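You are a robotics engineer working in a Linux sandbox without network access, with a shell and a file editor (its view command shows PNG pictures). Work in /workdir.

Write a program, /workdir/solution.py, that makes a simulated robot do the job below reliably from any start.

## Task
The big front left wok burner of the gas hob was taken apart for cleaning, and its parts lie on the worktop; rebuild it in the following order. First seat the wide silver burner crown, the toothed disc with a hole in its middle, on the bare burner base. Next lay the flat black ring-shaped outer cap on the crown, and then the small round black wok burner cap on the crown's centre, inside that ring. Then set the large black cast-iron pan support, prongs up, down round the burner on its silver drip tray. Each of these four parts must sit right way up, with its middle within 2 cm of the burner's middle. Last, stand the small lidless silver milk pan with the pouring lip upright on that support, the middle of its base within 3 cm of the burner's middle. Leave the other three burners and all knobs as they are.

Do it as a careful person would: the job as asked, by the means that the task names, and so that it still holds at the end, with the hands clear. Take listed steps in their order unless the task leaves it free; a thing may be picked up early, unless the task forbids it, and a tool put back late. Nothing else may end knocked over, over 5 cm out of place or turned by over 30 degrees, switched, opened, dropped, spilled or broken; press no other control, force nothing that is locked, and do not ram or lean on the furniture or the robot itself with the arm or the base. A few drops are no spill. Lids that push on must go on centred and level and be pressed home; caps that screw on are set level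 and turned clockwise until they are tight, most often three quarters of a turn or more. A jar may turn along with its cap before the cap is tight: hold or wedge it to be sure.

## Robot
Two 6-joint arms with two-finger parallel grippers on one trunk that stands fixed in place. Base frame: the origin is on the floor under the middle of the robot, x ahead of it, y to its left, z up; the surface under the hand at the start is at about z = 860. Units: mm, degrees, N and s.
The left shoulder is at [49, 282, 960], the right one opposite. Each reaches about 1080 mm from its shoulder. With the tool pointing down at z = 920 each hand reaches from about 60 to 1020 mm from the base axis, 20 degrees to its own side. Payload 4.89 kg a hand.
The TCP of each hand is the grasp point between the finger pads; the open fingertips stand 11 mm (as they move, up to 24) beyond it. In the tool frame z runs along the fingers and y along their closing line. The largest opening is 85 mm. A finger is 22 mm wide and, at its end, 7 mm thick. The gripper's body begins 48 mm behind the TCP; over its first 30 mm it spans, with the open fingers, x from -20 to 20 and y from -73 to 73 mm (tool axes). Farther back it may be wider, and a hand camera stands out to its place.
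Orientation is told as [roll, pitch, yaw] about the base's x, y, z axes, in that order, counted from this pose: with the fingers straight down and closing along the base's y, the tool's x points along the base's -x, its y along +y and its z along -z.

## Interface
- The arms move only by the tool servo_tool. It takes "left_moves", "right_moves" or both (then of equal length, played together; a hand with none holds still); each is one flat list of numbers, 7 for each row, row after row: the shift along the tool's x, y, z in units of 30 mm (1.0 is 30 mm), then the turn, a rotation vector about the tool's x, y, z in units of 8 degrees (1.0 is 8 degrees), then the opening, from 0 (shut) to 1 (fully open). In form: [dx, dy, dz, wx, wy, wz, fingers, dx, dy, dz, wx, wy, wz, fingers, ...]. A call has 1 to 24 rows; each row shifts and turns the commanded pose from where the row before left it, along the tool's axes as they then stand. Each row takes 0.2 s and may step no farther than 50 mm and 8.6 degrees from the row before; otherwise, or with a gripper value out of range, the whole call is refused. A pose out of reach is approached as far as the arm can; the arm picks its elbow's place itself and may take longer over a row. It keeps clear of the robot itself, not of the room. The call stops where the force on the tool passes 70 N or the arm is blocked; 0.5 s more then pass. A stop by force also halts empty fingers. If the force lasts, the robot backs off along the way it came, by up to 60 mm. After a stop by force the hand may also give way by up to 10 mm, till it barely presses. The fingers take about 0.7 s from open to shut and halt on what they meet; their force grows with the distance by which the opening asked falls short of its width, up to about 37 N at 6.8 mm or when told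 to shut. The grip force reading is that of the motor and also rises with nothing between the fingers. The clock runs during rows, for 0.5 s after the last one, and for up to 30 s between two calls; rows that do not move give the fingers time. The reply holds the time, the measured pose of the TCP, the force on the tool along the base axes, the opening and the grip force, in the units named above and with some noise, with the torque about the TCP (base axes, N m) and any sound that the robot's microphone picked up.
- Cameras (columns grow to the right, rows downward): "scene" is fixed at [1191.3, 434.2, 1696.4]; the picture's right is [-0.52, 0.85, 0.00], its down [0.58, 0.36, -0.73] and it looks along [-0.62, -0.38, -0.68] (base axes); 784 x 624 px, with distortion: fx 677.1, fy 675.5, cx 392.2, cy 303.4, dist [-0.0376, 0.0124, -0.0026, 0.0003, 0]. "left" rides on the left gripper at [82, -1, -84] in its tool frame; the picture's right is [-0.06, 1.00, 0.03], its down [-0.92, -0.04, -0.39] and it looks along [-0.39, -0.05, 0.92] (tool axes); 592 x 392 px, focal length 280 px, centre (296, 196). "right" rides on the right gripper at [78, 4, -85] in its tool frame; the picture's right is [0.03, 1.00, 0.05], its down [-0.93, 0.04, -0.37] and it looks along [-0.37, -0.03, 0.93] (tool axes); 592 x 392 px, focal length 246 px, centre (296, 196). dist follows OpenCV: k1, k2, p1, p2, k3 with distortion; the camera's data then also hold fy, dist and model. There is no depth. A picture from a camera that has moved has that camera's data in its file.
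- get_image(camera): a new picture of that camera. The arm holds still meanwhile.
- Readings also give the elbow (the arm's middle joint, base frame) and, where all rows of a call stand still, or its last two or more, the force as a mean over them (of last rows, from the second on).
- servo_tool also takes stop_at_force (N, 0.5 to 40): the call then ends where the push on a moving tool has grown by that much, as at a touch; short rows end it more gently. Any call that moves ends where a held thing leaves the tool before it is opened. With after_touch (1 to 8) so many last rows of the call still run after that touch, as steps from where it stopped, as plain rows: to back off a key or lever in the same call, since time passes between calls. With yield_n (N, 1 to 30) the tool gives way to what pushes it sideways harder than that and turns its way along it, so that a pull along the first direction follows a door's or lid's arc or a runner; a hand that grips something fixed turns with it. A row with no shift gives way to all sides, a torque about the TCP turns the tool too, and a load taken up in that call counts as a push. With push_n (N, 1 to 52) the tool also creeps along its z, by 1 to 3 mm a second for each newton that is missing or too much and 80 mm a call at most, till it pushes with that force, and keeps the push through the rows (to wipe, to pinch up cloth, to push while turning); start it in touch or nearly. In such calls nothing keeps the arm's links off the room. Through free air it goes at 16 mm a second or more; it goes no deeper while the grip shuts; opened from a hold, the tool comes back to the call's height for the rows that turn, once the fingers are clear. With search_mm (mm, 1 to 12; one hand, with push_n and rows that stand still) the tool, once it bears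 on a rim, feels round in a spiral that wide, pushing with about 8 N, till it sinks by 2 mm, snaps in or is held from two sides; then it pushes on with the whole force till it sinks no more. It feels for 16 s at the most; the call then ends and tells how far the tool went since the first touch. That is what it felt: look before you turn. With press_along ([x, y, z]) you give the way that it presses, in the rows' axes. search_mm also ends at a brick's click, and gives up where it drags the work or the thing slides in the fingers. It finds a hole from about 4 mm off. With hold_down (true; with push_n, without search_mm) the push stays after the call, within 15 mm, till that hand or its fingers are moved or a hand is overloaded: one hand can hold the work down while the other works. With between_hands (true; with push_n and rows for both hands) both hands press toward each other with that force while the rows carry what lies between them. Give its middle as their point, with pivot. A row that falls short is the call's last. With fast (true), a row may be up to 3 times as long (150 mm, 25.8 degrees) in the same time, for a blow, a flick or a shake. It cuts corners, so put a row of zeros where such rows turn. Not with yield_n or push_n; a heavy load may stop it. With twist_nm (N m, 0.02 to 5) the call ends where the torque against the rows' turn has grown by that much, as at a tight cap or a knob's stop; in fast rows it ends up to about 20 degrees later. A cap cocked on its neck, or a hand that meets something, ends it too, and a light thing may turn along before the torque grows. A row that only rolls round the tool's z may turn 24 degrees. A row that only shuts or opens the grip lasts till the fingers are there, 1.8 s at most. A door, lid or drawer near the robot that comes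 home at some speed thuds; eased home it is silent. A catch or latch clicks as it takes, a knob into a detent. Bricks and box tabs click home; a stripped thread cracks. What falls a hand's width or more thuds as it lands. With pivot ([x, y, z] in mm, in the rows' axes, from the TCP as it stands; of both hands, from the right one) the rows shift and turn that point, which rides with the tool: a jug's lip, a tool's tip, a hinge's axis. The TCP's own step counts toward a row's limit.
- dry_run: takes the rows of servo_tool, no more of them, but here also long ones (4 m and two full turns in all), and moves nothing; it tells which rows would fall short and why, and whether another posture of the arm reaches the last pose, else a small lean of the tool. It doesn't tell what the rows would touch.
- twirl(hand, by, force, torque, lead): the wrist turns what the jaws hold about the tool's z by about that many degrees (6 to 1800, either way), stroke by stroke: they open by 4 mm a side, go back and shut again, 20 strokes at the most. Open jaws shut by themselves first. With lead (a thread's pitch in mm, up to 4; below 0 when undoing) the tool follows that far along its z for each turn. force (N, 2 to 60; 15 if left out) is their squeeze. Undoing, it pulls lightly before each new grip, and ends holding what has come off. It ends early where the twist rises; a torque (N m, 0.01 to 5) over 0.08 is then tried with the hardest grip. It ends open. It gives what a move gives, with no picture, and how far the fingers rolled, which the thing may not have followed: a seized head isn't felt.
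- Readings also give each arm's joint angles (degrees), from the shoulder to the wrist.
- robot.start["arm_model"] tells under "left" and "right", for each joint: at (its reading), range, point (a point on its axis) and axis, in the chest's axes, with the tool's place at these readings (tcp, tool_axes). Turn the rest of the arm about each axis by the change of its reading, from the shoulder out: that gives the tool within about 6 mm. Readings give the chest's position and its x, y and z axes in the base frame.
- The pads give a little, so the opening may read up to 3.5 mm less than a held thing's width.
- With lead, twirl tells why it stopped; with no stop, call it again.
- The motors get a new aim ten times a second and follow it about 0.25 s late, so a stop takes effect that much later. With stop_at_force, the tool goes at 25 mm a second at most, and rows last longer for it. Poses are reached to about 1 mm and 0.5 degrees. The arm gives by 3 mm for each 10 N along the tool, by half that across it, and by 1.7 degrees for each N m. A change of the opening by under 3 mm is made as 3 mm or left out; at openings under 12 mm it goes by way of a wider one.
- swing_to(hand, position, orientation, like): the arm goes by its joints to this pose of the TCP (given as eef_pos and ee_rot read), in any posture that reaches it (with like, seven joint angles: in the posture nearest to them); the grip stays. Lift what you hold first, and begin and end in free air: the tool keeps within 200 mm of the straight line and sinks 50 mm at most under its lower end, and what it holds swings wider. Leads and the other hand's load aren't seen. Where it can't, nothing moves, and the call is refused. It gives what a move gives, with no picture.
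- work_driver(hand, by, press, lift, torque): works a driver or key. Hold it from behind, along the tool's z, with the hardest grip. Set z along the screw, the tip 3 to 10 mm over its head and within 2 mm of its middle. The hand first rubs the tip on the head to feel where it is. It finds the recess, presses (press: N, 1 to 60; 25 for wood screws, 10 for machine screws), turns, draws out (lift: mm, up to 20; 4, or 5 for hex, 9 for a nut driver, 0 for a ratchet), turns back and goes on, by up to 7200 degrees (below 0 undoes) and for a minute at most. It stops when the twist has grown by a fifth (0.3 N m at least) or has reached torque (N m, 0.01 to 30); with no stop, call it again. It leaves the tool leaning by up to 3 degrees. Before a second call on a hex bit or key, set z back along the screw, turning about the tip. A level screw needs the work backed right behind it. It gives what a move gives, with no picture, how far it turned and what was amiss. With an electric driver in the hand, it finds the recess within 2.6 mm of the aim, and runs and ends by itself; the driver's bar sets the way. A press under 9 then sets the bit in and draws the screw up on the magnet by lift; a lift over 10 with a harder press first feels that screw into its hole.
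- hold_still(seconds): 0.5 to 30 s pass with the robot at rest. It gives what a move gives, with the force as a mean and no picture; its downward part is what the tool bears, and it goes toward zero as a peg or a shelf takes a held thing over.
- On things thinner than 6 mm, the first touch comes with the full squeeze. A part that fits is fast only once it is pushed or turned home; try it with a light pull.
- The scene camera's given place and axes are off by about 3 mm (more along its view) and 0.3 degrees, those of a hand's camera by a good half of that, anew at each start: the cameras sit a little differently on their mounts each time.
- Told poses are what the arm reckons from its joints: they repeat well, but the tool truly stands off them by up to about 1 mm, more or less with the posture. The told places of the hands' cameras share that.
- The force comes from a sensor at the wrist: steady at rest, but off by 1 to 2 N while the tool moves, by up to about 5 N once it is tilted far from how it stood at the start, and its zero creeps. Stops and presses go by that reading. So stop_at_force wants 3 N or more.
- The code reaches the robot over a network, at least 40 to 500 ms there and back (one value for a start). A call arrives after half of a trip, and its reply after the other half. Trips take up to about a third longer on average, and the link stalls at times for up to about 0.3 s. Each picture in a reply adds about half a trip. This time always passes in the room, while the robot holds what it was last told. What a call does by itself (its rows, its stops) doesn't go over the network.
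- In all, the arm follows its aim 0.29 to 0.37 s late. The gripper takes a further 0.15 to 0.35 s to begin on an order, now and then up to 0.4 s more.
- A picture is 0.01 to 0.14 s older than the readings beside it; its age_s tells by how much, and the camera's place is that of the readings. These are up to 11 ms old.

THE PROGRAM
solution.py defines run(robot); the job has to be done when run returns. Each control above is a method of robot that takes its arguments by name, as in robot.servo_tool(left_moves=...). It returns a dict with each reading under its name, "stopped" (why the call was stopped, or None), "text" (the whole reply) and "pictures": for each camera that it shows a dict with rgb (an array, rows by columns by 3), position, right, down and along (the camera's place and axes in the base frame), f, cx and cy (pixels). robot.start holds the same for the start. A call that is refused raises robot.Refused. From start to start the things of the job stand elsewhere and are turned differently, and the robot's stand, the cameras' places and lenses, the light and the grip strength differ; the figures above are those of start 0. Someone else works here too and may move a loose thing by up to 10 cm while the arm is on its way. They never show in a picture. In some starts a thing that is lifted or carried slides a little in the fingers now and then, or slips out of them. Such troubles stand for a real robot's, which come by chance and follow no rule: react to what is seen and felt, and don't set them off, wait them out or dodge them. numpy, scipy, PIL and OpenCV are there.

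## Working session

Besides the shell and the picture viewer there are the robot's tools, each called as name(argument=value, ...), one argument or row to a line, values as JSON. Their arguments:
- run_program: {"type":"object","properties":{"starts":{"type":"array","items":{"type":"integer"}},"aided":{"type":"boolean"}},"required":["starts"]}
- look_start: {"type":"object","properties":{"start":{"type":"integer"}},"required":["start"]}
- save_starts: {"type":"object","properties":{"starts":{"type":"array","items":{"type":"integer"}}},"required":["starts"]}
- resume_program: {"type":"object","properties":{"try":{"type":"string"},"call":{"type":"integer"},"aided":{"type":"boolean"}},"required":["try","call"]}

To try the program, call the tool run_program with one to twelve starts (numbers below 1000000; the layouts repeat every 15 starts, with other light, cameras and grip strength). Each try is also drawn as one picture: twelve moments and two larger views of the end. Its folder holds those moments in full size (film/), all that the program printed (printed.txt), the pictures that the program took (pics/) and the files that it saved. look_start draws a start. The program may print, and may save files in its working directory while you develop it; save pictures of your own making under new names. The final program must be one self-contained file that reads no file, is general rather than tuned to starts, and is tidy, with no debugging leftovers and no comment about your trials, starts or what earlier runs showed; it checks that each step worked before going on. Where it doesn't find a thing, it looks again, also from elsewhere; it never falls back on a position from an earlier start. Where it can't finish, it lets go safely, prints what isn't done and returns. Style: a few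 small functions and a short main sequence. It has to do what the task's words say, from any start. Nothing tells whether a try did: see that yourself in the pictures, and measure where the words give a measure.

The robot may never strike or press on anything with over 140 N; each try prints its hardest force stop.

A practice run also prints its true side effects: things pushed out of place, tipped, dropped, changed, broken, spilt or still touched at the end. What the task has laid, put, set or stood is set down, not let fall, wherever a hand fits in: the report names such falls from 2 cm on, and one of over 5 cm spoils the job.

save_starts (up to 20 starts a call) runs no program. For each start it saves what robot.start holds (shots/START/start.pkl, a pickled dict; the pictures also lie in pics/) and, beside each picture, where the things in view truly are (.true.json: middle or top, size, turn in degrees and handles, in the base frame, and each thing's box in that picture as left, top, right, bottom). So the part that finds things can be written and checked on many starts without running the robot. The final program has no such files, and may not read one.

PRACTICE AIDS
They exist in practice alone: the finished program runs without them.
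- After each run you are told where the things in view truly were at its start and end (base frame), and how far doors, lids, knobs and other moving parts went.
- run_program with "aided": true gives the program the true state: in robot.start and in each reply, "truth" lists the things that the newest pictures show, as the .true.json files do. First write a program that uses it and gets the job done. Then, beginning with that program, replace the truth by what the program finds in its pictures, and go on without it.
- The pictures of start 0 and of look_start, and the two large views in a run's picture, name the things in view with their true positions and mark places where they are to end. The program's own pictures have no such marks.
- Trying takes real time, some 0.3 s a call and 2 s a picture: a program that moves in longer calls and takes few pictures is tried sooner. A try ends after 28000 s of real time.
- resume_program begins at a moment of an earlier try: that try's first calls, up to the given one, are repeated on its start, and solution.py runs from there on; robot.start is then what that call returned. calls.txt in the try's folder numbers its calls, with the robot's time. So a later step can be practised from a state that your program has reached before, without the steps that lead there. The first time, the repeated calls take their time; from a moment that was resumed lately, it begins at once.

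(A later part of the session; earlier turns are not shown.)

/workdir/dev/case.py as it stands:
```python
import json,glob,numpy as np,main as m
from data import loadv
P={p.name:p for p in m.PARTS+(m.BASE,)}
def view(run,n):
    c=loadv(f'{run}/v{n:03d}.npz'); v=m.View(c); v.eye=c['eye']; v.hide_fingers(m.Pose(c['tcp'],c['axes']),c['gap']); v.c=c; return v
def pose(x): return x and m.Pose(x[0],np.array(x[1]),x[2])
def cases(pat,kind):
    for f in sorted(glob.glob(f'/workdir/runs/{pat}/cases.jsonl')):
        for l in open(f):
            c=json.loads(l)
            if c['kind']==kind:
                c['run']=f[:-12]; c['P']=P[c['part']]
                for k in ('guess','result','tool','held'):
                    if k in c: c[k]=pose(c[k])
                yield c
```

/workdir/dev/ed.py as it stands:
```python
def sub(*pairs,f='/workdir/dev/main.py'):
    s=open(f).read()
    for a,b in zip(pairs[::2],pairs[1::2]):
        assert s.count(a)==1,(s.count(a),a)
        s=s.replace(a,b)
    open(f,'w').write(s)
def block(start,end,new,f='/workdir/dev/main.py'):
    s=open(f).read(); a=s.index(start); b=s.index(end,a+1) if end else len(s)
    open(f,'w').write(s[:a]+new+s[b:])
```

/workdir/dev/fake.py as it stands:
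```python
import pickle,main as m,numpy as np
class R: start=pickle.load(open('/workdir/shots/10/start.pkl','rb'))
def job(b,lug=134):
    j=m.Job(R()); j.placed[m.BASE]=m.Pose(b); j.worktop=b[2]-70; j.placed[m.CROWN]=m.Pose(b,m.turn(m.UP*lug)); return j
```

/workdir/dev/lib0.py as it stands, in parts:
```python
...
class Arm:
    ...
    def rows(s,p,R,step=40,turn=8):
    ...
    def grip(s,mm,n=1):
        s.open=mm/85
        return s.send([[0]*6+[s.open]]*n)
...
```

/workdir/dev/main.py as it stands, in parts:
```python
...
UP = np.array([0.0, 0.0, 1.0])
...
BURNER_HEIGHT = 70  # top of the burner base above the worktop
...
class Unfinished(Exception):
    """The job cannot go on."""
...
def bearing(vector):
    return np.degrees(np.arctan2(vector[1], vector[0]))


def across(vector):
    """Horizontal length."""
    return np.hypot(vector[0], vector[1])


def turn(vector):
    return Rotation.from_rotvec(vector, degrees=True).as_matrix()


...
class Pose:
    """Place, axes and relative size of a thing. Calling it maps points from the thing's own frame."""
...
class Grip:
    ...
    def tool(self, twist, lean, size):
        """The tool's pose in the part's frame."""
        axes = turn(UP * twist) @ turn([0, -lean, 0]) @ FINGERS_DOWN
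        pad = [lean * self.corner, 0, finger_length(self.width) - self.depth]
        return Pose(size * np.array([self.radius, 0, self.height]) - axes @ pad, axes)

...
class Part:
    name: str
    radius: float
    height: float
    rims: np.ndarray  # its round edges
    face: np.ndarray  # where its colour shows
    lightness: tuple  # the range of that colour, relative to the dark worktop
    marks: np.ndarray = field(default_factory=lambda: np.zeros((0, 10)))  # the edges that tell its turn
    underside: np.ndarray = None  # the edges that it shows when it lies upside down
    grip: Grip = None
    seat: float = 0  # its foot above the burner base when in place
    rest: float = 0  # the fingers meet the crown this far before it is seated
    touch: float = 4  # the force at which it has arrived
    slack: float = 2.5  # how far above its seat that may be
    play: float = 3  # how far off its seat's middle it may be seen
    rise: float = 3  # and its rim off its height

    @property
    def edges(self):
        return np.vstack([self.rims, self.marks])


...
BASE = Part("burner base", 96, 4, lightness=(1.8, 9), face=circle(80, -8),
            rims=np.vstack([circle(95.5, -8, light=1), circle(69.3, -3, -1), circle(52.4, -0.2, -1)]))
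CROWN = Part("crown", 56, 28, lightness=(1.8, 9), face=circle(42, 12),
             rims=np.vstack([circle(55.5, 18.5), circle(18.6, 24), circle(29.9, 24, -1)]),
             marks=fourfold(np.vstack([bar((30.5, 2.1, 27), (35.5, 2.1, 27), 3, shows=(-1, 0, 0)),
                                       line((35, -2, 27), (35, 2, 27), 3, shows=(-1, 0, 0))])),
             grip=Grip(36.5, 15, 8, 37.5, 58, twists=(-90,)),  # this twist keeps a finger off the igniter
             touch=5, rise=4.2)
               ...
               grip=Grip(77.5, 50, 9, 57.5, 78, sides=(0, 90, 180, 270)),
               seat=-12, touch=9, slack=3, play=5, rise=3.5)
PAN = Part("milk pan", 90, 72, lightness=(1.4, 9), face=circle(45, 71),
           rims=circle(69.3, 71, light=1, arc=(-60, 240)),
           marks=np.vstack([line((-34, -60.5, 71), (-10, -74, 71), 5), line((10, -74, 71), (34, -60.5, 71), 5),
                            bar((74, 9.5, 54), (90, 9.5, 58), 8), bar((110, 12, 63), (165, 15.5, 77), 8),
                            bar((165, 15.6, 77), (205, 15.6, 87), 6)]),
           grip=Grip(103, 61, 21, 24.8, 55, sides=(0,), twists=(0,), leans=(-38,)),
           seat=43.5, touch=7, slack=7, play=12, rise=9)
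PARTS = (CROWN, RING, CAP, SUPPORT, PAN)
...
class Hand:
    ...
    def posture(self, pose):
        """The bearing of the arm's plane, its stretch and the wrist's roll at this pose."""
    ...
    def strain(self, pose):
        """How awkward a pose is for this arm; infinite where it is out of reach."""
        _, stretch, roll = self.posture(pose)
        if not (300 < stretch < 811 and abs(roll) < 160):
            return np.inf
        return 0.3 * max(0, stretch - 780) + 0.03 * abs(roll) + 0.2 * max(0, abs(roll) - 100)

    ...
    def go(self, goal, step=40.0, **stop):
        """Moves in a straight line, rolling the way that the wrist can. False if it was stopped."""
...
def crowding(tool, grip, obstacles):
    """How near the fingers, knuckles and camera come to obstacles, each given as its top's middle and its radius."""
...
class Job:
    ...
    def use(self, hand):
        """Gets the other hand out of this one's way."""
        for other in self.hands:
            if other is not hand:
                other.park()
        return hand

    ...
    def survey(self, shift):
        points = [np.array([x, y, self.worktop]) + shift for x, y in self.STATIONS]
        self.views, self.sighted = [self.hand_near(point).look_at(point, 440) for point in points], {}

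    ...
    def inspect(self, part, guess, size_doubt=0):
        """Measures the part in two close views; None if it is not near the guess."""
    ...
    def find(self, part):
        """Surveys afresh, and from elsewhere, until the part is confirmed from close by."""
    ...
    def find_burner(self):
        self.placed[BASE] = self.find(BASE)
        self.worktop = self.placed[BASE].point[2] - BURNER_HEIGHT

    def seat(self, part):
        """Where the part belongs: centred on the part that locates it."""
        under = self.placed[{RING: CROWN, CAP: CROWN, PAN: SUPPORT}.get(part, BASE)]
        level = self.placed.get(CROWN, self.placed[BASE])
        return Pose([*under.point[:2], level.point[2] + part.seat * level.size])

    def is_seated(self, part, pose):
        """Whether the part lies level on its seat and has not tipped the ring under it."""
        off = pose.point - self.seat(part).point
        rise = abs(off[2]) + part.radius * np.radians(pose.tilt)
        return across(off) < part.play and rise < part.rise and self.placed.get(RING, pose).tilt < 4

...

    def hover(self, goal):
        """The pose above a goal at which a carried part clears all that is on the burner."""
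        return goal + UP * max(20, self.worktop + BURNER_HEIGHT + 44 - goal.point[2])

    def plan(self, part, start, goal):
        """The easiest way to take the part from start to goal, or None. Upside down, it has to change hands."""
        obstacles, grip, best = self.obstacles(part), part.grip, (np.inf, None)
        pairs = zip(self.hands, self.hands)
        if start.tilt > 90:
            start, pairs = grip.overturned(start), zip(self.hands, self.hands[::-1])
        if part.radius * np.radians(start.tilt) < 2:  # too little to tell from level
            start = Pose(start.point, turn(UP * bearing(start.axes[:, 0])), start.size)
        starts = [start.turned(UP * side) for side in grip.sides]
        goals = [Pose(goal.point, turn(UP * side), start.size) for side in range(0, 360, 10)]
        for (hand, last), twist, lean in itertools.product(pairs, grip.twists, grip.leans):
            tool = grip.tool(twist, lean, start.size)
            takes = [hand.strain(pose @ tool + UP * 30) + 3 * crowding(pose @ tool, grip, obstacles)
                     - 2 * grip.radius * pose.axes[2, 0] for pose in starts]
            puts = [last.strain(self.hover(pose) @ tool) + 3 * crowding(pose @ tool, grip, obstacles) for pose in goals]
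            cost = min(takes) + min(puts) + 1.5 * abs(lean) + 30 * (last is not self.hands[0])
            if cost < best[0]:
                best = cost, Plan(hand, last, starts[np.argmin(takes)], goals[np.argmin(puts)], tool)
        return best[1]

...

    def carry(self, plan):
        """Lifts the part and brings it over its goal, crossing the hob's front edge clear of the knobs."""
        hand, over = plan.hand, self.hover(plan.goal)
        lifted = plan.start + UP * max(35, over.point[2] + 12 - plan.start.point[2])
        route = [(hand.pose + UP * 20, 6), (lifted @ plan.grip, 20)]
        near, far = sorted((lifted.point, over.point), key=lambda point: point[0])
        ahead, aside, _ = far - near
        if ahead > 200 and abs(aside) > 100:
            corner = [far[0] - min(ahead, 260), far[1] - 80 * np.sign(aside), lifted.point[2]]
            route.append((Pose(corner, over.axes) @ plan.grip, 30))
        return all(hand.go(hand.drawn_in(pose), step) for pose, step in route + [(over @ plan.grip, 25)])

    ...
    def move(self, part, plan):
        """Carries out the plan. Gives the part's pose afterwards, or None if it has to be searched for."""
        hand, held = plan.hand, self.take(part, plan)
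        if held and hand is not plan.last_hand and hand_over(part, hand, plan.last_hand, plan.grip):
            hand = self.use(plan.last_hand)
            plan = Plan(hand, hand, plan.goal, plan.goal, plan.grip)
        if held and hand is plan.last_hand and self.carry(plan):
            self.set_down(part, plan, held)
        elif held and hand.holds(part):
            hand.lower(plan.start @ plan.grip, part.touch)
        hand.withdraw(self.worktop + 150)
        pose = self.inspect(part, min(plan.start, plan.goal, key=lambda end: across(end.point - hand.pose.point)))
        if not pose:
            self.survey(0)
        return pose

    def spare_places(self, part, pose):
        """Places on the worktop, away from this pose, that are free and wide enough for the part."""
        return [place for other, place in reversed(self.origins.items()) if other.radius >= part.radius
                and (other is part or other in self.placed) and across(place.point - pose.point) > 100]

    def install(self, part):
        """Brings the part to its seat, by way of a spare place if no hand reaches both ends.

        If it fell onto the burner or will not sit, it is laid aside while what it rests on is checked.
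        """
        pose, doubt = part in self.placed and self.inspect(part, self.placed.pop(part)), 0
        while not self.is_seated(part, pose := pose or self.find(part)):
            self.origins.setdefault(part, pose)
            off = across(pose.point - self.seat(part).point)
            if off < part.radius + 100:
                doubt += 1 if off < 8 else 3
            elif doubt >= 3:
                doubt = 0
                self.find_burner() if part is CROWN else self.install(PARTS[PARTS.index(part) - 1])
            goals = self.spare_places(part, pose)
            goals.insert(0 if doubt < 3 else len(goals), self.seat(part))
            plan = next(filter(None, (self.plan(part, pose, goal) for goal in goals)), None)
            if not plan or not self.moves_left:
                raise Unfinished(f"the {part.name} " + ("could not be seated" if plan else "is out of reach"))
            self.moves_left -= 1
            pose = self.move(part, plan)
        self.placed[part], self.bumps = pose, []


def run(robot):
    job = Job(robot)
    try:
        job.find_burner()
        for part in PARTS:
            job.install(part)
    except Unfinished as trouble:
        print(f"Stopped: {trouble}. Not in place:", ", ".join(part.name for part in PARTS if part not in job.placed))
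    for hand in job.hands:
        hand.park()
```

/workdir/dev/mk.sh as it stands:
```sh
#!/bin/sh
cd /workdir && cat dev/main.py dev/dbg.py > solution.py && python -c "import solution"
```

```bash
cd /workdir/dev && python - <<'E'
from ed import *
sub('''    rest: float = 0  # the fingers''','''    travel: float = 44  # and when carried over the burner, with room to sag in the fingers
    rest: float = 0  # the fingers''',
'seat=-12, touch=9','seat=-12, travel=52, touch=9',
'seat=43.5, touch=7','seat=43.5, travel=80, touch=7',
'''    def hover(self, goal):
        """The pose above a goal at which a carried part clears all that is on the burner."""
        return goal + UP * max(20, self.worktop + BURNER_HEIGHT + 44 - goal.point[2])''',
'''    def hover(self, part, goal):
        """The pose above a goal at which the carried part clears all that is on the burner."""
        return goal + UP * (self.placed[BASE].point[2] + part.travel - goal.point[2])''',
'''            puts = [last.strain(self.hover(pose) @ tool) + 3 * crowding(pose @ tool, grip, obstacles) for pose in goals]''',
'''            puts = [last.strain(self.hover(part, pose) @ tool) + 3 * crowding(pose @ tool, grip, obstacles)
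                    for pose in goals]''',
'def carry(self, plan):','def carry(self, part, plan):',
'self.hover(plan.goal)','self.hover(part, plan.goal)',
'self.carry(plan)','self.carry(part, plan)',
'''        pose = self.inspect(part, min(plan.start, plan.goal, key=lambda end: across(end.point - hand.pose.point)))
        if not pose:
            self.survey(0)
        return pose
''','''        return self.inspect(part, min(plan.start, plan.goal, key=lambda end: across(end.point - hand.pose.point)))
''')
block('    def install(self, part):','\n\ndef run(robot)','''    def next_plan(self, part, pose, aside):
        """To the seat, or to a spare place if that is asked for or if no hand reaches both ends."""
        goals = self.spare_places(part, pose)
        goals.insert(len(goals) if aside else 0, self.seat(part))
        plan = next(filter(None, (self.plan(part, pose, goal) for goal in goals)), None)
        if not plan or not self.moves_left:
            raise Unfinished(f"the {part.name} " + ("could not be seated" if plan else "is out of reach"))
        self.moves_left -= 1
        return plan

    def install(self, part):
        """Brings the part to its seat. If it went astray or will not sit, what it rests on is checked again first."""
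        pose = self.inspect(part, self.placed.pop(part)) if part in self.placed else self.find(part)
        doubt = 0
        while not (pose and self.is_seated(part, pose)):
            if not pose:
                self.survey(0)
                pose, doubt = self.find(part), 3
                continue
            self.origins.setdefault(part, pose)
            off = across(pose.point - self.seat(part).point)
            if off < part.radius + 100:
                doubt += 1 if off < 8 else 3
            elif doubt >= 3:
                doubt = 0
                self.find_burner() if part is CROWN else self.install(PARTS[PARTS.index(part) - 1])
            pose = self.move(part, self.next_plan(part, pose, aside=doubt >= 3))
        self.placed[part], self.bumps = pose, []
''')
E
sed -n '/def carry/,/def set_down/p' main.py; head -30 t9.py; head -30 t10.py
```

```text
    def carry(self, part, plan):
        """Lifts the part and brings it over its goal, crossing the hob's front edge clear of the knobs."""
        hand, over = plan.hand, self.hover(part, plan.goal)
        lifted = plan.start + UP * max(35, over.point[2] + 12 - plan.start.point[2])
        route = [(hand.pose + UP * 20, 6), (lifted @ plan.grip, 20)]
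        near, far = sorted((lifted.point, over.point), key=lambda point: point[0])
        ahead, aside, _ = far - near
        if ahead > 200 and abs(aside) > 100:
            corner = [far[0] - min(ahead, 260), far[1] - 80 * np.sign(aside), lifted.point[2]]
            route.append((Pose(corner, over.axes) @ plan.grip, 30))
        return all(hand.go(hand.drawn_in(pose), step) for pose, step in route + [(over @ plan.grip, 25)])

    def set_down(self, part, plan, held):
from case import *; import collections
np.set_printoptions(precision=2,suppress=True,linewidth=200)
D=collections.defaultdict(list)
for c in cases('0[12]*','measure'):
    P=c['P']
    if P.underside is None or not c['result']: continue
    vs=[view(c['run'],k) for k in c['views']]; t=vs[1].c['T'].get('wok burner cap' if P is m.CAP else 'ring-shaped outer burner cap')
    g=c['result']; g=P.grip.overturned(g) if g.tilt>90 else g
    if not t: continue
    sd=c.get('size_doubt',0)
    p,s=m.fit(vs,P.edges,g,(3,3,0,sd),(1,1)); q,u=m.fit(vs,P.underside,p,(3,3,0,sd))
    D[P.name,t['tilt']>90].append((u*len(P.underside)/s/len(P.edges),np.mean([v.agreement(P.underside,q) for v in vs])/np.mean([v.agreement(P.edges,p) for v in vs])))
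for k,a in D.items(): a=np.array(sorted(a)); print(k,len(a),a[:,0].mean(),a[:,0].std(),a.min(0),a.max(0),a.prod(1).min(),a.prod(1).max())
import main as m, numpy as np
from fake import job
np.set_printoptions(precision=0,suppress=True,linewidth=200)
J=job([900,200,920])
class H(m.Hand):
    pose=None
    def send(s,rows,**k):
        L=[]
        for r in rows:
            s.pose=s.pose@m.Pose(np.array(r[:3])*30,m.turn(np.array(r[3:])*8.)); pl,st,ro=s.posture(s.pose)
            w2=90-np.degrees(np.arcsin(abs(s.pose.axes[:,2]@m.heading(pl+90))))
            L.append([st,ro,w2,np.linalg.norm(r[3:])*80])
        L=np.array(L); A[s.side].append([L[:,0].min(),L[:,0].max(),abs(L[:,1]).max(),L[:,2].min(),L[:,3].max()]); return True
    def holds(s,p): return True
for h in J.hands: h.__class__=H
for g,t in (J.hands,J.hands[::-1]):
  for Y in [0]:
      A={'left':[],'right':[]}
      for lean in (-30,-20,0,20,30):
       for yaw in (-80,80):
        t.pose=t.home; g.pose=m.Pose([520,-100,880],m.turn(m.UP*(yaw+m.bearing(np.array([520,-100,0])-g.base)))@m.FINGERS_DOWN)
        m.hand_over(m.CAP,g,t,m.CAP.grip.tool(90,lean,1))
      print(g.side,Y,*[np.array([a[:,0].min(),a[:,1].max(),a[:,2].max(),a[:,3].min(),a[:,4].max()]) for a in (np.array(A[g.side]),np.array(A[t.side]))])
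```

```bash
cd /workdir/dev && cat fake.py; cat > t14.py <<'E'
import main as m, numpy as np, dataclasses
from fake import job
for b in ([935,166,926],[909,54,935],[909,206,920],[877,282,933],[882,271,937],[853,287,927],[940,200,937],[900,300,937]):
    J=job(b); out=[]
    for P,s,old in ((m.SUPPORT,m.Pose([540,380,b[2]-70]),44),(m.PAN,m.Pose([520,-420,b[2]-70],m.turn([0,0,-80])),63.5)):
        for tr in (old,P.travel):
            new=P.travel; object.__setattr__(P,'travel',tr)
            J.placed.setdefault(m.SUPPORT,J.placed[m.BASE])
            p=J.plan(P,s,J.seat(P))
            out.append(p and '%s lean %.0f side %.0f stretch %.0f'%(p.hand.side[0],180-p.grip.tilt,m.bearing(p.goal.axes[:,0]),p.hand.posture(J.hover(P,p.goal)@p.grip)[1]))
            object.__setattr__(P,'travel',new)
    print(b,out)
E
python t14.py
```

```text
import pickle,main as m,numpy as np
class R: start=pickle.load(open('/workdir/shots/10/start.pkl','rb'))
def job(b,lug=134):
    j=m.Job(R()); j.placed[m.BASE]=m.Pose(b); j.worktop=b[2]-70; j.placed[m.CROWN]=m.Pose(b,m.turn(m.UP*lug)); return j
[935, 166, 926] ['l lean 0 side 180 stretch 790', 'l lean 0 side 180 stretch 794', 'r lean 38 side -120 stretch 771', 'r lean 38 side -120 stretch 777']
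[909, 54, 935] ['l lean 0 side 180 stretch 810', 'l lean 0 side 170 stretch 809', 'r lean 38 side -100 stretch 776', 'r lean 38 side -100 stretch 782']
[909, 206, 920] ['l lean 0 side 180 stretch 754', 'l lean 0 side 180 stretch 758', 'r lean 38 side -120 stretch 766', 'r lean 38 side -120 stretch 771']
[877, 282, 933] ['l lean 0 side 90 stretch 777', 'l lean 0 side 90 stretch 780', 'r lean 38 side -120 stretch 783', 'r lean 38 side -120 stretch 789']
[882, 271, 937] ['l lean 0 side 90 stretch 784', 'l lean 0 side 180 stretch 727', 'r lean 38 side -120 stretch 783', 'r lean 38 side -120 stretch 788']
[853, 287, 927] ['l lean 0 side -90 stretch 775', 'l lean 0 side -90 stretch 779', 'r lean 38 side -110 stretch 785', 'r lean 38 side -120 stretch 771']
[940, 200, 937] ['l lean 0 side 180 stretch 790', 'l lean 0 side 180 stretch 794', 'r lean 38 side -130 stretch 778', 'r lean 38 side -130 stretch 783']
[900, 300, 937] ['l lean 0 side 180 stretch 735', 'l lean 0 side 180 stretch 739', None, None]
```

```bash
cd /workdir/dev && cat > t15.py <<'E'
import main as m, numpy as np, collections
from fake import job
rng=np.random.default_rng(0); C=collections.Counter()
for i in range(150):
    b=[rng.uniform(840,945),rng.uniform(40,310),rng.uniform(920,938)]
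    J=job(b); J.placed[m.SUPPORT]=J.placed[m.BASE]; z=b[2]-70
    J.origins[m.SUPPORT]=m.Pose([rng.uniform(480,660),b[1]+rng.uniform(130,320),z])
    s=m.Pose([rng.uniform(450,690),rng.uniform(-490,-200),z],m.turn([0,0,rng.uniform(-115,-65)])); s0=s
    J.origins[m.PAN]=s; seq=''
    try:
        for k in range(4):
            p=J.next_plan(m.PAN,s,False); seq+=p.hand.side[0]; s=p.goal
            if s.point[0]>800: break
        else: seq+='LOOP'
    except m.Unfinished as e: seq+='X'
    C[seq]+=1
    if seq not in 'rl' or seq=='rl': print(seq,np.round(b),J.origins[m.SUPPORT].point.round(),s0.point.round())
print(C)
E
python t15.py
```

```text
X [916.  44. 934.] [572. 351. 864.] [ 466. -246.  864.]
X [848. 216. 925.] [606. 526. 855.] [ 480. -239.  855.]
X [910. 299. 937.] [615. 592. 867.] [ 509. -449.  867.]
rl [929. 262. 927.] [564. 549. 857.] [ 613. -247.  857.]
rl [913. 287. 935.] [512. 559. 865.] [ 471. -367.  865.]
rl [922. 280. 931.] [544. 510. 861.] [ 504. -265.  861.]
rl [899. 306. 928.] [632. 452. 858.] [ 660. -217.  858.]
rl [920. 268. 922.] [615. 488. 852.] [ 528. -277.  852.]
X [904.  44. 922.] [509. 241. 852.] [ 453. -220.  852.]
X [892. 268. 920.] [600. 544. 850.] [ 528. -242.  850.]
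rl [933. 278. 930.] [607. 494. 860.] [ 642. -248.  860.]
X [930. 136. 930.] [571. 385. 860.] [ 468. -267.  860.]
rl [912. 294. 931.] [521. 530. 861.] [ 635. -284.  861.]
X [909. 293. 932.] [546. 596. 862.] [ 649. -242.  862.]
X [938. 291. 934.] [551. 584. 864.] [ 560. -453.  864.]
Counter({'r': 135, 'X': 8, 'rl': 7})
```

```bash
cd /workdir/dev && cat > t16.py <<'E'
import main as m, numpy as np, collections,sys
from fake import job
for b,so in (([877,282,933],[482,418]),([909,54,935],[658,369]),([935,166,926],[520,400])):
    J=job(b); J.placed[m.SUPPORT]=J.placed[m.BASE]; z=b[2]-70
    J.origins[m.SUPPORT]=m.Pose([*so,z]); J.origins[m.PAN]=m.Pose([600,-400,z])
    print(b)
    for yaw in (-180,-135,-110,-90,-70,-45,0,45,90,135):
        row=''
        for x in (450,550,650):
            for y in range(-500,401,100):
                s=m.Pose([x,y,z],m.turn([0,0,yaw])); seq=''; J.moves_left=30
                try:
                    for k in range(4):
                        p=J.next_plan(m.PAN,s,False); seq+=p.hand.side[0]; s=p.goal
                        if s.point[0]>800: break
                    else: seq='O'
                except m.Unfinished as e: seq='X'
                row+=seq if len(seq)==1 else str(len(seq))
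            row+='  '
        print('%5d'%yaw,row)
J=job([900,100,930]); h=J.hands[1]
print(h.base,h.posture(m.Pose([466,-246,864],m.turn([0,0,-110]))@m.PAN.grip.tool(0,-38,1)), J.hands[1].robot.start['arm_model']['right']['range'])
E
python t16.py
```

```text
[877, 282, 933]
 -180 Xlllllrrrr  Xllllllrrr  Xllllllrrr  
 -135 rXXlllllXX  rXXllllllX  rrrrllllll  
 -110 rrXXllllll  rrrrllllll  rrrrrlllll  
  -90 rrrrllllll  rrrrrlllll  rrrrrrllll  
  -70 rrrrrlllll  rrrrrrllll  rrrrrrrlll  
  -45 rrrrrlllll  rrrrrrllll  rrrrrrrrll  
    0 rrrrllllll  rrrrrlllll  rrrXXXXXll  
   45 rlllllllll  rrllllllll  rrrlllllll  
   90 llllllllll  llllllllll  llllllllll  
  135 XXXrrrrrXX  XXrrrlrrXX  rrrrrlllll  
[909, 54, 935]
 -180 Xlllllrrrr  Xllllllrrr  Xllllllrrr  
 -135 rXXlllllXX  rXXllllllX  rrrrllllll  
 -110 rrXXllllll  rrrrllllll  rrrrrlllll  
  -90 rrrrllllll  rrrrrlllll  rrrrrrllll  
  -70 rrrrrlllll  rrrrrrllll  rrrrrrrlll  
  -45 rrrrrlllll  rrrrrrllll  rrrrrrrXll  
    0 rrrrllllll  rrrrrlllll  rrrXXXXXll  
   45 rlllllllll  rrllllllll  rrrXllllll  
   90 llllllllll  llllllllll  llllllllll  
  135 XXXrrrrrXX  XXrrrlrrXX  rrrrrlllll  
[935, 166, 926]
 -180 Xlllllrrrr  Xllllllrrr  Xllllllrrr  
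 -135 rXXlllllXX  rXXllllllX  rrrrllllll  
 -110 rrXXllllll  rrrrllllll  rrrrrlllll  
  -90 rrrrllllll  rrrrrlllll  rrrrrrllll  
  -70 rrrrrlllll  rrrrrrllll  rrrrrrrlll  
  -45 rrrrrlllll  rrrrrrllll  rrrrrrrlll  
    0 rrrrllllll  rrrrrlllll  rrrXXXXXll  
   45 rlllllllll  rrllllllll  rrrlllllll  
   90 llllllllll  llllllllll  llllllllll  
  135 XXXrrrrrXX  XXrrrlrrXX  rrrrrlllll  
[  60.2 -419.8  959.8] (np.float64(-35.751823740904065), np.float64(267.39611014550195), np.float64(-70.30548899572351)) [[-170.0, 170.0], [-95.0, 112.0], [0.0, 0.0], [2.0, 164.0], [-66.0, 273.0], [-170.0, 170.0], [-175.0, 175.0]]
```

```bash
cd /workdir/dev && cat > t_dry.py <<'E'

def run(robot):
    job = Job(robot)
    np.set_printoptions(precision=0, suppress=True)
    for hand, cases in ((job.hands[1], [(450, -300, -110), (450, -200, -110), (450, -400, -135), (450, -300, -135), (550, -400, -135), (550, -300, -135), (550,-500,180), (650,-500,180), (450,-500,135), (550,-400,135)]), (job.hands[0], [(450, 300, -135), (550, 400, -135), (450,300,135), (550,400,135)])):
        job.use(hand)
        for x, y, yaw in cases:
            g = Pose([x, y, 860], turn([0, 0, yaw])) @ PAN.grip.tool(0, -38, 1)
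            for dz in (0, 120):
                def send(rows, **k):
                    r = robot.dry_run(**{hand.side + '_moves': [float(v) for row in rows[:24] for v in (*row, 1)]})
                    print(hand.side, x, y, yaw, dz, np.array(hand.posture(g + UP * dz)), len(rows), r['text'][:230].replace('\n', ' '))
                old, hand.send = hand.send, send
                hand.go(g + UP * dz)
                hand.send = old
E
cat main.py t_dry.py > ../solution.py
```

```text
(no output)
```

run_program(
  starts=[1],
  aided=true,
)

```text
start 1: the program ran to its end; ended at 7 s after 30 calls; force stops 0; side effects: none; picture: runs/030_start1/film.png
truly, at the start (base frame, mm): wok burner crown middle [517.0, 194.0, 877.0], turned -91.0 degrees; wok burner base top [877.0, 282.0, 933.0], turned -84.0 degrees; ring-shaped outer burner cap middle [492.0, -33.0, 865.0], turned 78.0 degrees; wok burner head top [517.0, 194.0, 882.0], turned -91.0 degrees; wok burner cap middle [522.0, -175.0, 867.0], turned -102.0 degrees; large pan support middle [482.0, 418.0, 890.0], turned -152.0 degrees; wok burner drip tray top [877.0, 282.0, 921.0], turned -84.0 degrees; milk pan middle [667.0, -387.0, 912.0], turned -79.0 degrees; wok burner top [482.0, 418.0, 918.0], turned -151.0 degrees; back right burner knob middle [816.0, -10.0, 941.0], turned to 0.0 degrees (shut 0.0, open 180.0); small burner knob middle [822.0, -70.0, 941.0], turned to 0.0 degrees (shut 0.0, open 180.0); back left burner knob middle [810.0, 51.0, 941.0], turned to 0.0 degrees (shut 0.0, open 180.0); back right burner knob top middle [816.0, -10.0, 929.0], slid to -0.0 (shut 0.0, open 3.0); small burner knob top middle [822.0, -70.0, 929.0], slid to -0.0 (shut 0.0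, open 3.0); back left burner knob top middle [810.0, 51.0, 929.0], slid to -0.0 (shut 0.0, open 3.0); battery middle [771.0, 457.0, 893.0], turned -99.0 degrees
truly, at the end (base frame, mm): wok burner crown middle [517.0, 194.0, 877.0], turned -91.0 degrees; wok burner base top [877.0, 282.0, 933.0], turned -84.0 degrees; ring-shaped outer burner cap middle [492.0, -33.0, 865.0], turned 78.0 degrees; wok burner head top [517.0, 194.0, 882.0], turned -91.0 degrees; wok burner cap middle [522.0, -175.0, 867.0], turned -102.0 degrees; large pan support middle [482.0, 418.0, 890.0], turned -152.0 degrees; wok burner drip tray top [877.0, 282.0, 921.0], turned -84.0 degrees; milk pan middle [667.0, -387.0, 912.0], turned -79.0 degrees; wok burner top [482.0, 418.0, 918.0], turned -151.0 degrees; measuring jug middle [575.0, -631.0, 935.0], turned -126.0 degrees; sponge middle [410.0, 760.0, 879.0]
truly, parts that move: back right burner knob turns from 0 (shut) to 180 (open) degrees: 0 at the start, 0 to 0 on the way, 0 at the end; small burner knob turns from 0 (shut) to 180 (open) degrees: 0 at the start, 0 to 0 on the way, 0 at the end; back left burner knob turns from 0 (shut) to 180 (open) degrees: 0 at the start, 0 to 0 on the way, 0 at the end; back right burner knob top slides from 0 (shut) to 3 (open) mm: -0 at the start, -0 to -0 on the way, -0 at the end; small burner knob top slides from 0 (shut) to 3 (open) mm: -0 at the start, -0 to -0 on the way, -0 at the end; back left burner knob top slides from 0 (shut) to 3 (open) mm: -0 at the start, -0 to -0 on the way, -0 at the end
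right 450 -300 -110 0 [-46. 274. -59.] 20 every row is in reach
right 450 -300 -110 120 [-46. 367. -59.] 20 every row is in reach
right 450 -200 -110 0 [-30. 241. -78.] 20 every row is in reach
right 450 -200 -110 120 [-30. 335. -78.] 20 every row is in reach
right 450 -400 -135 0 [-68. 225. -62.] 23 every row is in reach
right 450 -400 -135 120 [-68. 330. -62.] 23 every row is in reach
right 450 -300 -135 0 [-53. 181. -79.] 23 every row is in reach
right 450 -300 -135 120 [-53. 295. -79.] 23 every row is in reach
right 550 -400 -135 0 [-50. 274. -84.] 23 every row is in reach
right 550 -400 -135 120 [-50. 358. -84.] 23 every row is in reach
right 550 -300 -135 0 [ -36.  235. -102.] 23 every row is in reach
right 550 -300 -135 120 [ -36.  322. -102.] 23 every row is in reach
right 550 -500 180 0 [ -51.  163. -136.] 29 every row is in reach
right 550 -500 180 120 [ -51.  260. -136.] 29 every row is in reach
right 650 -500 180 0 [ -36.  255. -150.] 29 every row is in reach
right 650 -500 180 120 [ -36.  322. -150.] 29 every row is in reach
right 450 -500 135 0 [-10. 146. 151.] 23 right hand would fall short: row 22 (row 22: the arm would meet the robot's body; short by 5.0 mm and 2.0 degrees; no clear posture reaches the last pose from here; it does with the tool turned by [8.0, -8.0, 9.0] degrees about th
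right 450 -500 135 120 [-10. 244. 151.] 23 every row is in reach
right 550 -400 135 0 [ 11. 277. 130.] 23 every row is in reach
right 550 -400 135 120 [ 11. 344. 130.] 23 every row is in reach
left 450 300 -135 0 [ -33.  279. -105.] 23 every row is in reach
left 450 300 -135 120 [ -33.  354. -105.] 23 every row is in reach
left 550 400 -135 0 [ -11.  277. -130.] 23 every row is in reach
left 550 400 -135 120 [ -11.  344. -130.] 23 every row is in reach
left 450 300 135 0 [ 54. 181.  79.] 23 every row is in reach
left 450 300 135 120 [ 54. 295.  79.] 23 every row is in reach
left 550 400 135 0 [ 50. 274.  84.] 23 every row is in reach
left 550 400 135 120 [ 50. 358.  84.] 23 every row is in reach
```

```bash
cd /workdir/dev && python - <<'E'
from ed import *
sub('if not (300 < stretch < 811','if not (195 < stretch < 811',
'0.3 * max(0, stretch - 780) +','0.3 * max(0, stretch - 780, 320 - stretch) +')
block('    def spare_places','    def next_plan','''    def spare_places(self, part, pose):
        """Freed places on the worktop, away from this pose; first those known to be wide enough for the part."""
        freed = [other for other in reversed(self.origins) if other is part or other in self.placed]
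        places = [self.origins[other] for other in sorted(freed, key=lambda other: other.radius < part.radius)]
        return [place for place in places if across(place.point - pose.point) > 100]

''')
E
sed -i 's/    J.origins\[m.SUPPORT\]=m.Pose(\[rng/    J.origins[m.CROWN]=m.Pose([rng.uniform(450,620),b[1]-50,z]); J.origins[m.SUPPORT]=m.Pose([rng/' t15.py; python t15.py | tail -4; python t16.py | head -11; awk 'length>120{print FILENAME": "FNR}' main.py; sh mk.sh; cp main.py main_v7.py
```

```text
rl [912. 305. 934.] [577. 437. 864.] [ 638. -379.  864.]
rl [905. 293. 921.] [520. 556. 851.] [ 646. -419.  851.]
rl [899. 304. 934.] [515. 485. 864.] [ 460. -321.  864.]
Counter({'r': 137, 'rl': 13})
[877, 282, 933]
 -180 Xllllllrrr  Xllllllrrr  rllllllrrr  
 -135 rrrlllllll  rrrlllllll  rrrrllllll  
 -110 rrrrllllll  rrrrllllll  rrrrrlllll  
  -90 rrrrllllll  rrrrrlllll  rrrrrrllll  
  -70 rrrrrlllll  rrrrrrllll  rrrrrrrlll  
  -45 rrrrrlllll  rrrrrrllll  rrrrrrrrll  
    0 rrrrllllll  rrrrrlllll  rrrXXXXXll  
   45 rlllllllll  rrllllllll  rrrlllllll  
   90 llllllllll  llllllllll  llllllllll  
  135 Xrrrrrrrll  rrrrrlllll  rrrrrlllll  
```

run_program(
  starts=[72,73,74,76,85],
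  aided=true,
)

```text
start 72: the program ran to its end; ended at 623 s after 357 calls; force stops 0; side effects: none; picture: runs/031_start72/film.png
truly, at the start (base frame, mm): wok burner crown middle [536.0, 142.0, 871.0], turned 0.0 degrees; wok burner base top [935.0, 165.0, 926.0], turned -93.0 degrees; ring-shaped outer burner cap middle [638.0, -19.0, 858.0], turned -87.0 degrees; wok burner head top [536.0, 142.0, 876.0], turned 0.0 degrees; wok burner cap middle [553.0, -152.0, 861.0], turned 62.0 degrees; large pan support middle [599.0, 350.0, 884.0], turned 161.0 degrees; wok burner drip tray top [935.0, 165.0, 914.0], turned -93.0 degrees; milk pan middle [552.0, -410.0, 906.0], turned -85.0 degrees; wok burner top [599.0, 350.0, 912.0], turned 162.0 degrees; battery drawer middle [849.0, 182.0, 873.0], slid to 0.0 (shut 0.0, open 82.0); battery middle [835.0, 465.0, 887.0], turned -36.0 degrees
truly, at the end (base frame, mm): wok burner crown middle [935.0, 166.0, 941.0], turned 36.0 degrees; wok burner base top [935.0, 165.0, 926.0], turned -93.0 degrees; ring-shaped outer burner cap middle [934.0, 165.0, 946.0], turned -156.0 degrees; wok burner head top [935.0, 166.0, 946.0], turned 36.0 degrees; large pan support middle [936.0, 166.0, 942.0], turned -145.0 degrees; wok burner drip tray top [935.0, 165.0, 914.0], turned -93.0 degrees; milk pan middle [896.0, 103.0, 1019.0], turned -120.0 degrees; wok burner top [936.0, 166.0, 970.0], turned -144.0 degrees; measuring jug middle [505.0, -784.0, 929.0], turned -98.0 degrees
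truly, parts that move: battery drawer slides from 0 (shut) to 82 (open) mm: 0 at the start, 0 to 0 on the way, 0 at the end; small burner knob turns from 0 (shut) to 180 (open) degrees: 0 at the start, 0 to 0 on the way, 0 at the end; back right burner knob turns from 0 (shut) to 180 (open) degrees: 0 at the start, 0 to 0 on the way, 0 at the end; small burner knob top slides from 0 (shut) to 3 (open) mm: -0 at the start, -0 to -0 on the way, -0 at the end; back right burner knob top slides from 0 (shut) to 3 (open) mm: -0 at the start, -0 to -0 on the way, -0 at the end; back left burner knob turns from 0 (shut) to 180 (open) degrees: 0 at the start, 0 to 0 on the way, 0 at the end; back left burner knob top slides from 0 (shut) to 3 (open) mm: -0 at the start, -0 to -0 on the way, -0 at the end; wok burner knob turns from 0 (shut) to 180 (open) degrees: 0 at the start, 0 to 0 on the way, 0 at the end
end 622.5 s, 98 pictures

start 73: the program ran to its end; ended at 384 s after 214 calls; force stops 0; side effects: none; picture: runs/031_start73/film.png
truly, at the start (base frame, mm): wok burner crown middle [629.0, 145.0, 864.0], turned 176.0 degrees; wok burner base top [909.0, 206.0, 920.0], turned -86.0 degrees; ring-shaped outer burner cap middle [650.0, -151.0, 852.0], turned -9.0 degrees; wok burner head top [629.0, 145.0, 870.0], turned 176.0 degrees; wok burner cap middle [500.0, -275.0, 854.0], turned -154.0 degrees; large pan support middle [582.0, 404.0, 878.0], turned 72.0 degrees; wok burner drip tray top [909.0, 206.0, 908.0], turned -86.0 degrees; milk pan middle [559.0, -506.0, 899.0], turned -86.0 degrees; wok burner top [582.0, 404.0, 905.0], turned 73.0 degrees; battery middle [777.0, 471.0, 881.0], turned -46.0 degrees; battery drawer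 middle [822.0, 212.0, 866.0], slid to 0.0 (shut 0.0, open 82.0); battery middle [848.0, 383.0, 881.0], turned -128.0 degrees
truly, at the end (base frame, mm): wok burner crown middle [910.0, 206.0, 934.0], turned -127.0 degrees; wok burner base top [909.0, 206.0, 920.0], turned -86.0 degrees; ring-shaped outer burner cap middle [910.0, 205.0, 940.0], turned -45.0 degrees; wok burner head top [910.0, 206.0, 940.0], turned -127.0 degrees; large pan support middle [909.0, 207.0, 936.0], turned -25.0 degrees; milk pan middle [869.0, 144.0, 1013.0], turned -120.0 degrees; wok burner top [909.0, 207.0, 963.0], turned -24.0 degrees; sponge middle [484.0, 649.0, 866.0]; measuring jug middle [609.0, -783.0, 922.0], turned -119.0 degrees
truly, parts that move: battery drawer slides from 0 (shut) to 82 (open) mm: 0 at the start, 0 to 0 on the way, 0 at the end; small burner knob turns from 0 (shut) to 180 (open) degrees: 0 at the start, 0 to 0 on the way, 0 at the end; back right burner knob turns from 0 (shut) to 180 (open) degrees: 0 at the start, 0 to 0 on the way, 0 at the end; small burner knob top slides from 0 (shut) to 3 (open) mm: -0 at the start, -0 to -0 on the way, -0 at the end; back right burner knob top slides from 0 (shut) to 3 (open) mm: -0 at the start, -0 to -0 on the way, -0 at the end; back left burner knob turns from 0 (shut) to 180 (open) degrees: 0 at the start, 0 to 0 on the way, 0 at the end; back left burner knob top slides from 0 (shut) to 3 (open) mm: -0 at the start, -0 to -0 on the way, -0 at the end; wok burner knob turns from 0 (shut) to 180 (open) degrees: 0 at the start, 0 to 0 on the way, 0 at the end
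end 384.0 s, 62 pictures

start 74: the program ran to its end; ended at 324 s after 161 calls; force stops 0; side effects: none; picture: runs/031_start74/film.png
truly, at the start (base frame, mm): wok burner crown middle [541.0, 119.0, 882.0], turned -130.0 degrees; wok burner base top [848.0, 219.0, 937.0], turned -84.0 degrees; ring-shaped outer burner cap middle [595.0, -33.0, 869.0], turned 96.0 degrees; wok burner head top [541.0, 119.0, 887.0], turned -130.0 degrees; wok burner cap middle [673.0, -260.0, 872.0], turned -5.0 degrees; large pan support middle [476.0, 413.0, 895.0], turned 135.0 degrees; wok burner drip tray top [848.0, 219.0, 925.0], turned -84.0 degrees; milk pan middle [523.0, -441.0, 917.0], turned -95.0 degrees; wok burner top [476.0, 413.0, 923.0], turned 136.0 degrees; battery drawer middle [761.0, 222.0, 884.0], slid to 0.0 (shut 0.0, open 82.0); battery middle [781.0, 442.0, 898.0], turned -66.0 degrees; small burner knob middle [792.0, -134.0, 946.0], turned to 0.0 degrees (shut 0.0, open 180.0); battery middle [746.0, 508.0, 898.0], turned -54.0 degrees; small burner knob top middle [792.0, -134.0, 933.0], slid to -0.0 (shut 0.0, open 3.0); back right burner knob middle [786.0, -73.0, 946.0], turned to 0.0 degrees (shut 0.0, open 180.0); back right burner knob top middle [786.0, -73.0, 933.0], slid to -0.0 (shut 0.0, open 3.0)
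truly, at the end (base frame, mm): wok burner crown middle [847.0, 218.0, 952.0], turned -110.0 degrees; wok burner base top [848.0, 219.0, 937.0], turned -84.0 degrees; ring-shaped outer burner cap middle [848.0, 217.0, 957.0], turned 65.0 degrees; wok burner head top [847.0, 218.0, 957.0], turned -110.0 degrees; large pan support middle [849.0, 218.0, 953.0], turned 165.0 degrees; milk pan middle [832.0, 145.0, 1030.0], turned -100.0 degrees; wok burner top [849.0, 218.0, 981.0], turned 166.0 degrees; sponge middle [442.0, 631.0, 884.0]; measuring jug middle [584.0, -818.0, 940.0], turned -60.0 degrees
truly, parts that move: battery drawer slides from 0 (shut) to 82 (open) mm: 0 at the start, 0 to 0 on the way, 0 at the end; small burner knob turns from 0 (shut) to 180 (open) degrees: 0 at the start, 0 to 0 on the way, 0 at the end; small burner knob top slides from 0 (shut) to 3 (open) mm: -0 at the start, -0 to -0 on the way, -0 at the end; back right burner knob turns from 0 (shut) to 180 (open) degrees: 0 at the start, 0 to 0 on the way, 0 at the end; back right burner knob top slides from 0 (shut) to 3 (open) mm: -0 at the start, -0 to -0 on the way, -0 at the end; back left burner knob turns from 0 (shut) to 180 (open) degrees: 0 at the start, 0 to 0 on the way, -0 at the end; back left burner knob top slides from 0 (shut) to 3 (open) mm: -0 at the start, -0 to -0 on the way, -0 at the end; wok burner knob turns from 0 (shut) to 180 (open) degrees: 0 at the start, 0 to 0 on the way, 0 at the end
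end 323.9 s, 44 pictures

start 76: the program ran to its end; ended at 399 s after 197 calls; force stops 0; side effects: none; picture: runs/031_start76/film.png
truly, at the start (base frame, mm): wok burner crown middle [517.0, 194.0, 877.0], turned -91.0 degrees; wok burner base top [877.0, 282.0, 933.0], turned -84.0 degrees; ring-shaped outer burner cap middle [492.0, -33.0, 865.0], turned 78.0 degrees; wok burner head top [517.0, 194.0, 882.0], turned -91.0 degrees; wok burner cap middle [522.0, -175.0, 867.0], turned -102.0 degrees; large pan support middle [482.0, 418.0, 890.0], turned -152.0 degrees; wok burner drip tray top [877.0, 282.0, 921.0], turned -84.0 degrees; milk pan middle [667.0, -387.0, 912.0], turned -79.0 degrees; wok burner top [482.0, 418.0, 918.0], turned -151.0 degrees; small burner knob middle [822.0, -70.0, 941.0], turned to 0.0 degrees (shut 0.0, open 180.0); small burner knob top middle [822.0, -70.0, 929.0], slid to -0.0 (shut 0.0, open 3.0); back right burner knob middle [816.0, -10.0, 941.0], turned to 0.0 degrees (shut 0.0, open 180.0); back right burner knob top middle [816.0, -10.0, 929.0], slid to -0.0 (shut 0.0, open 3.0); back left burner knob middle [810.0, 51.0, 941.0], turned to 0.0 degrees (shut 0.0, open 180.0); back left burner knob top middle [810.0, 51.0, 929.0], slid to -0.0 (shut 0.0, open 3.0); wok burner knob middle [804.0, 112.0, 941.0], turned to 0.0 degrees (shut 0.0, open 180.0)
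truly, at the end (base frame, mm): wok burner crown middle [877.0, 283.0, 947.0], turned -79.0 degrees; wok burner base top [877.0, 282.0, 933.0], turned -84.0 degrees; ring-shaped outer burner cap middle [877.0, 283.0, 952.0], turned 92.0 degrees; wok burner head top [877.0, 283.0, 952.0], turned -79.0 degrees; large pan support middle [878.0, 283.0, 948.0], turned -165.0 degrees; milk pan middle [837.0, 221.0, 1025.0], turned -120.0 degrees; wok burner top [878.0, 283.0, 976.0], turned -164.0 degrees; measuring jug middle [575.0, -631.0, 935.0], turned -126.0 degrees; sponge middle [410.0, 760.0, 879.0]
truly, parts that move: small burner knob turns from 0 (shut) to 180 (open) degrees: 0 at the start, 0 to 0 on the way, 0 at the end; small burner knob top slides from 0 (shut) to 3 (open) mm: -0 at the start, -0 to -0 on the way, -0 at the end; back right burner knob turns from 0 (shut) to 180 (open) degrees: 0 at the start, 0 to 0 on the way, 0 at the end; back right burner knob top slides from 0 (shut) to 3 (open) mm: -0 at the start, -0 to -0 on the way, -0 at the end; back left burner knob turns from 0 (shut) to 180 (open) degrees: 0 at the start, 0 to 0 on the way, 0 at the end; back left burner knob top slides from 0 (shut) to 3 (open) mm: -0 at the start, -0 to -0 on the way, -0 at the end; wok burner knob turns from 0 (shut) to 180 (open) degrees: 0 at the start, 0 to 0 on the way, 0 at the end; battery drawer slides from 0 (shut) to 82 (open) mm: 0 at the start, 0 to 0 on the way, 0 at the end
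end 398.4 s, 58 pictures

start 85: the program ran to its end; ended at 382 s after 197 calls; force stops 0; side effects: none; picture: runs/031_start85/film.png
truly, at the start (base frame, mm): wok burner crown middle [577.0, 17.0, 879.0], turned 112.0 degrees; wok burner base top [909.0, 54.0, 935.0], turned -95.0 degrees; ring-shaped outer burner cap middle [584.0, -138.0, 867.0], turned 96.0 degrees; wok burner head top [577.0, 17.0, 885.0], turned 112.0 degrees; wok burner cap middle [469.0, -322.0, 869.0], turned -156.0 degrees; large pan support middle [658.0, 369.0, 893.0], turned -10.0 degrees; wok burner drip tray top [909.0, 54.0, 923.0], turned -95.0 degrees; milk pan middle [597.0, -529.0, 914.0], turned -80.0 degrees; wok burner top [658.0, 369.0, 920.0], turned -9.0 degrees; small burner knob middle [787.0, -281.0, 944.0], turned to 0.0 degrees (shut 0.0, open 180.0); back right burner knob middle [793.0, -221.0, 944.0], turned to 0.0 degrees (shut 0.0, open 180.0); small burner knob top middle [787.0, -281.0, 931.0], slid to -0.0 (shut 0.0, open 3.0); back right burner knob top middle [793.0, -221.0, 931.0], slid to -0.0 (shut 0.0, open 3.0); back left burner knob middle [798.0, -160.0, 944.0], turned to 0.0 degrees (shut 0.0, open 180.0); back left burner knob top middle [798.0, -160.0, 931.0], slid to -0.0 (shut 0.0, open 3.0); wok burner knob middle [804.0, -100.0, 944.0], turned to 0.0 degrees (shut 0.0, open 180.0)
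truly, at the end (base frame, mm): wok burner crown middle [909.0, 53.0, 949.0], turned 141.0 degrees; wok burner base top [909.0, 54.0, 935.0], turned -95.0 degrees; ring-shaped outer burner cap middle [909.0, 54.0, 954.0], turned 147.0 degrees; wok burner head top [909.0, 53.0, 955.0], turned 141.0 degrees; wok burner cap middle [909.0, 53.0, 959.0], turned -100.0 degrees; large pan support middle [910.0, 53.0, 951.0], turned -35.0 degrees; wok burner drip tray top [909.0, 54.0, 923.0], turned -95.0 degrees; milk pan middle [895.0, -20.0, 1028.0], turned -99.0 degrees; wok burner top [910.0, 53.0, 978.0], turned -34.0 degrees; sponge middle [643.0, 600.0, 881.0]
truly, parts that move: small burner knob turns from 0 (shut) to 180 (open) degrees: 0 at the start, 0 to 0 on the way, 0 at the end; back right burner knob turns from 0 (shut) to 180 (open) degrees: 0 at the start, 0 to 0 on the way, 0 at the end; small burner knob top slides from 0 (shut) to 3 (open) mm: -0 at the start, -0 to -0 on the way, -0 at the end; back right burner knob top slides from 0 (shut) to 3 (open) mm: -0 at the start, -0 to -0 on the way, -0 at the end; back left burner knob turns from 0 (shut) to 180 (open) degrees: 0 at the start, 0 to 0 on the way, 0 at the end; back left burner knob top slides from 0 (shut) to 3 (open) mm: -0 at the start, -0 to -0 on the way, -0 at the end; wok burner knob turns from 0 (shut) to 180 (open) degrees: 0 at the start, 0 to 0 on the way, 0 at the end; wok burner knob top slides from 0 (shut) to 3 (open) mm: -0 at the start, -0 to -0 on the way, -0 at the end
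end 382.4 s, 58 pictures
```

```bash
cd /workdir/dev && python dig.py 031
```

```text
start72 Pl5 -0.7 crown | P SLIP P 4.1 3.9 3.9 -0.9 ring | Pl10 SLIP MISS(v35 0.99) ring | Pl15 SLIP slid(6,3°) herr(v49 [-3.6  2.   2.7]) slid(18,10°) herr(v50 [ -1.3 128.6  42.2]) -5.6 MISS(v51 0.99) Pl20 notake ring | Pl25 4.0 4.3 4.2 4.3 herr(v73 [-2.6 -0.5  1.1]) 4.7 4.4 4.3 3.6 herr(v77 [-3.1  0.5  2.4]) 3.6 NOT([ 3.4 -2.1  3.2] tilt 5.7) Pl10 0.1 centre | P slid(8,1°) 0.8 pan | PR -3.2 milk |
start73 P pre(v12 0.9 0.28) notake MISS(v13 0.29) P -0.2 crown | P 3.3 3.5 3.6 -1.1 ring | Pl5 3.0 -0.3 centre | P -1.5 pan | PR -1.0 milk |
start74 P slid(4,1°) 0.5 crown | P -1.1 ring | Pl10 -0.1 centre | P 0.1 pan | PR -1.3 milk |
start76 P -0.6 low(v15 0.64) crown | P -0.1 ring | P 0.7 centre | P 0.8 pan | PR pre(v40 2.2 0.19) notake MISS(v41 0.24) pan | PR -0.4 milk |
start85 Pl10 notake MISS(v13 0.29) Pl15 -0.1 crown | Pl10 -2.3 ring | Pl15 0.9 centre | Pl5 -0.6 low(v50 0.64) pan | PR -2.5 milk |
```

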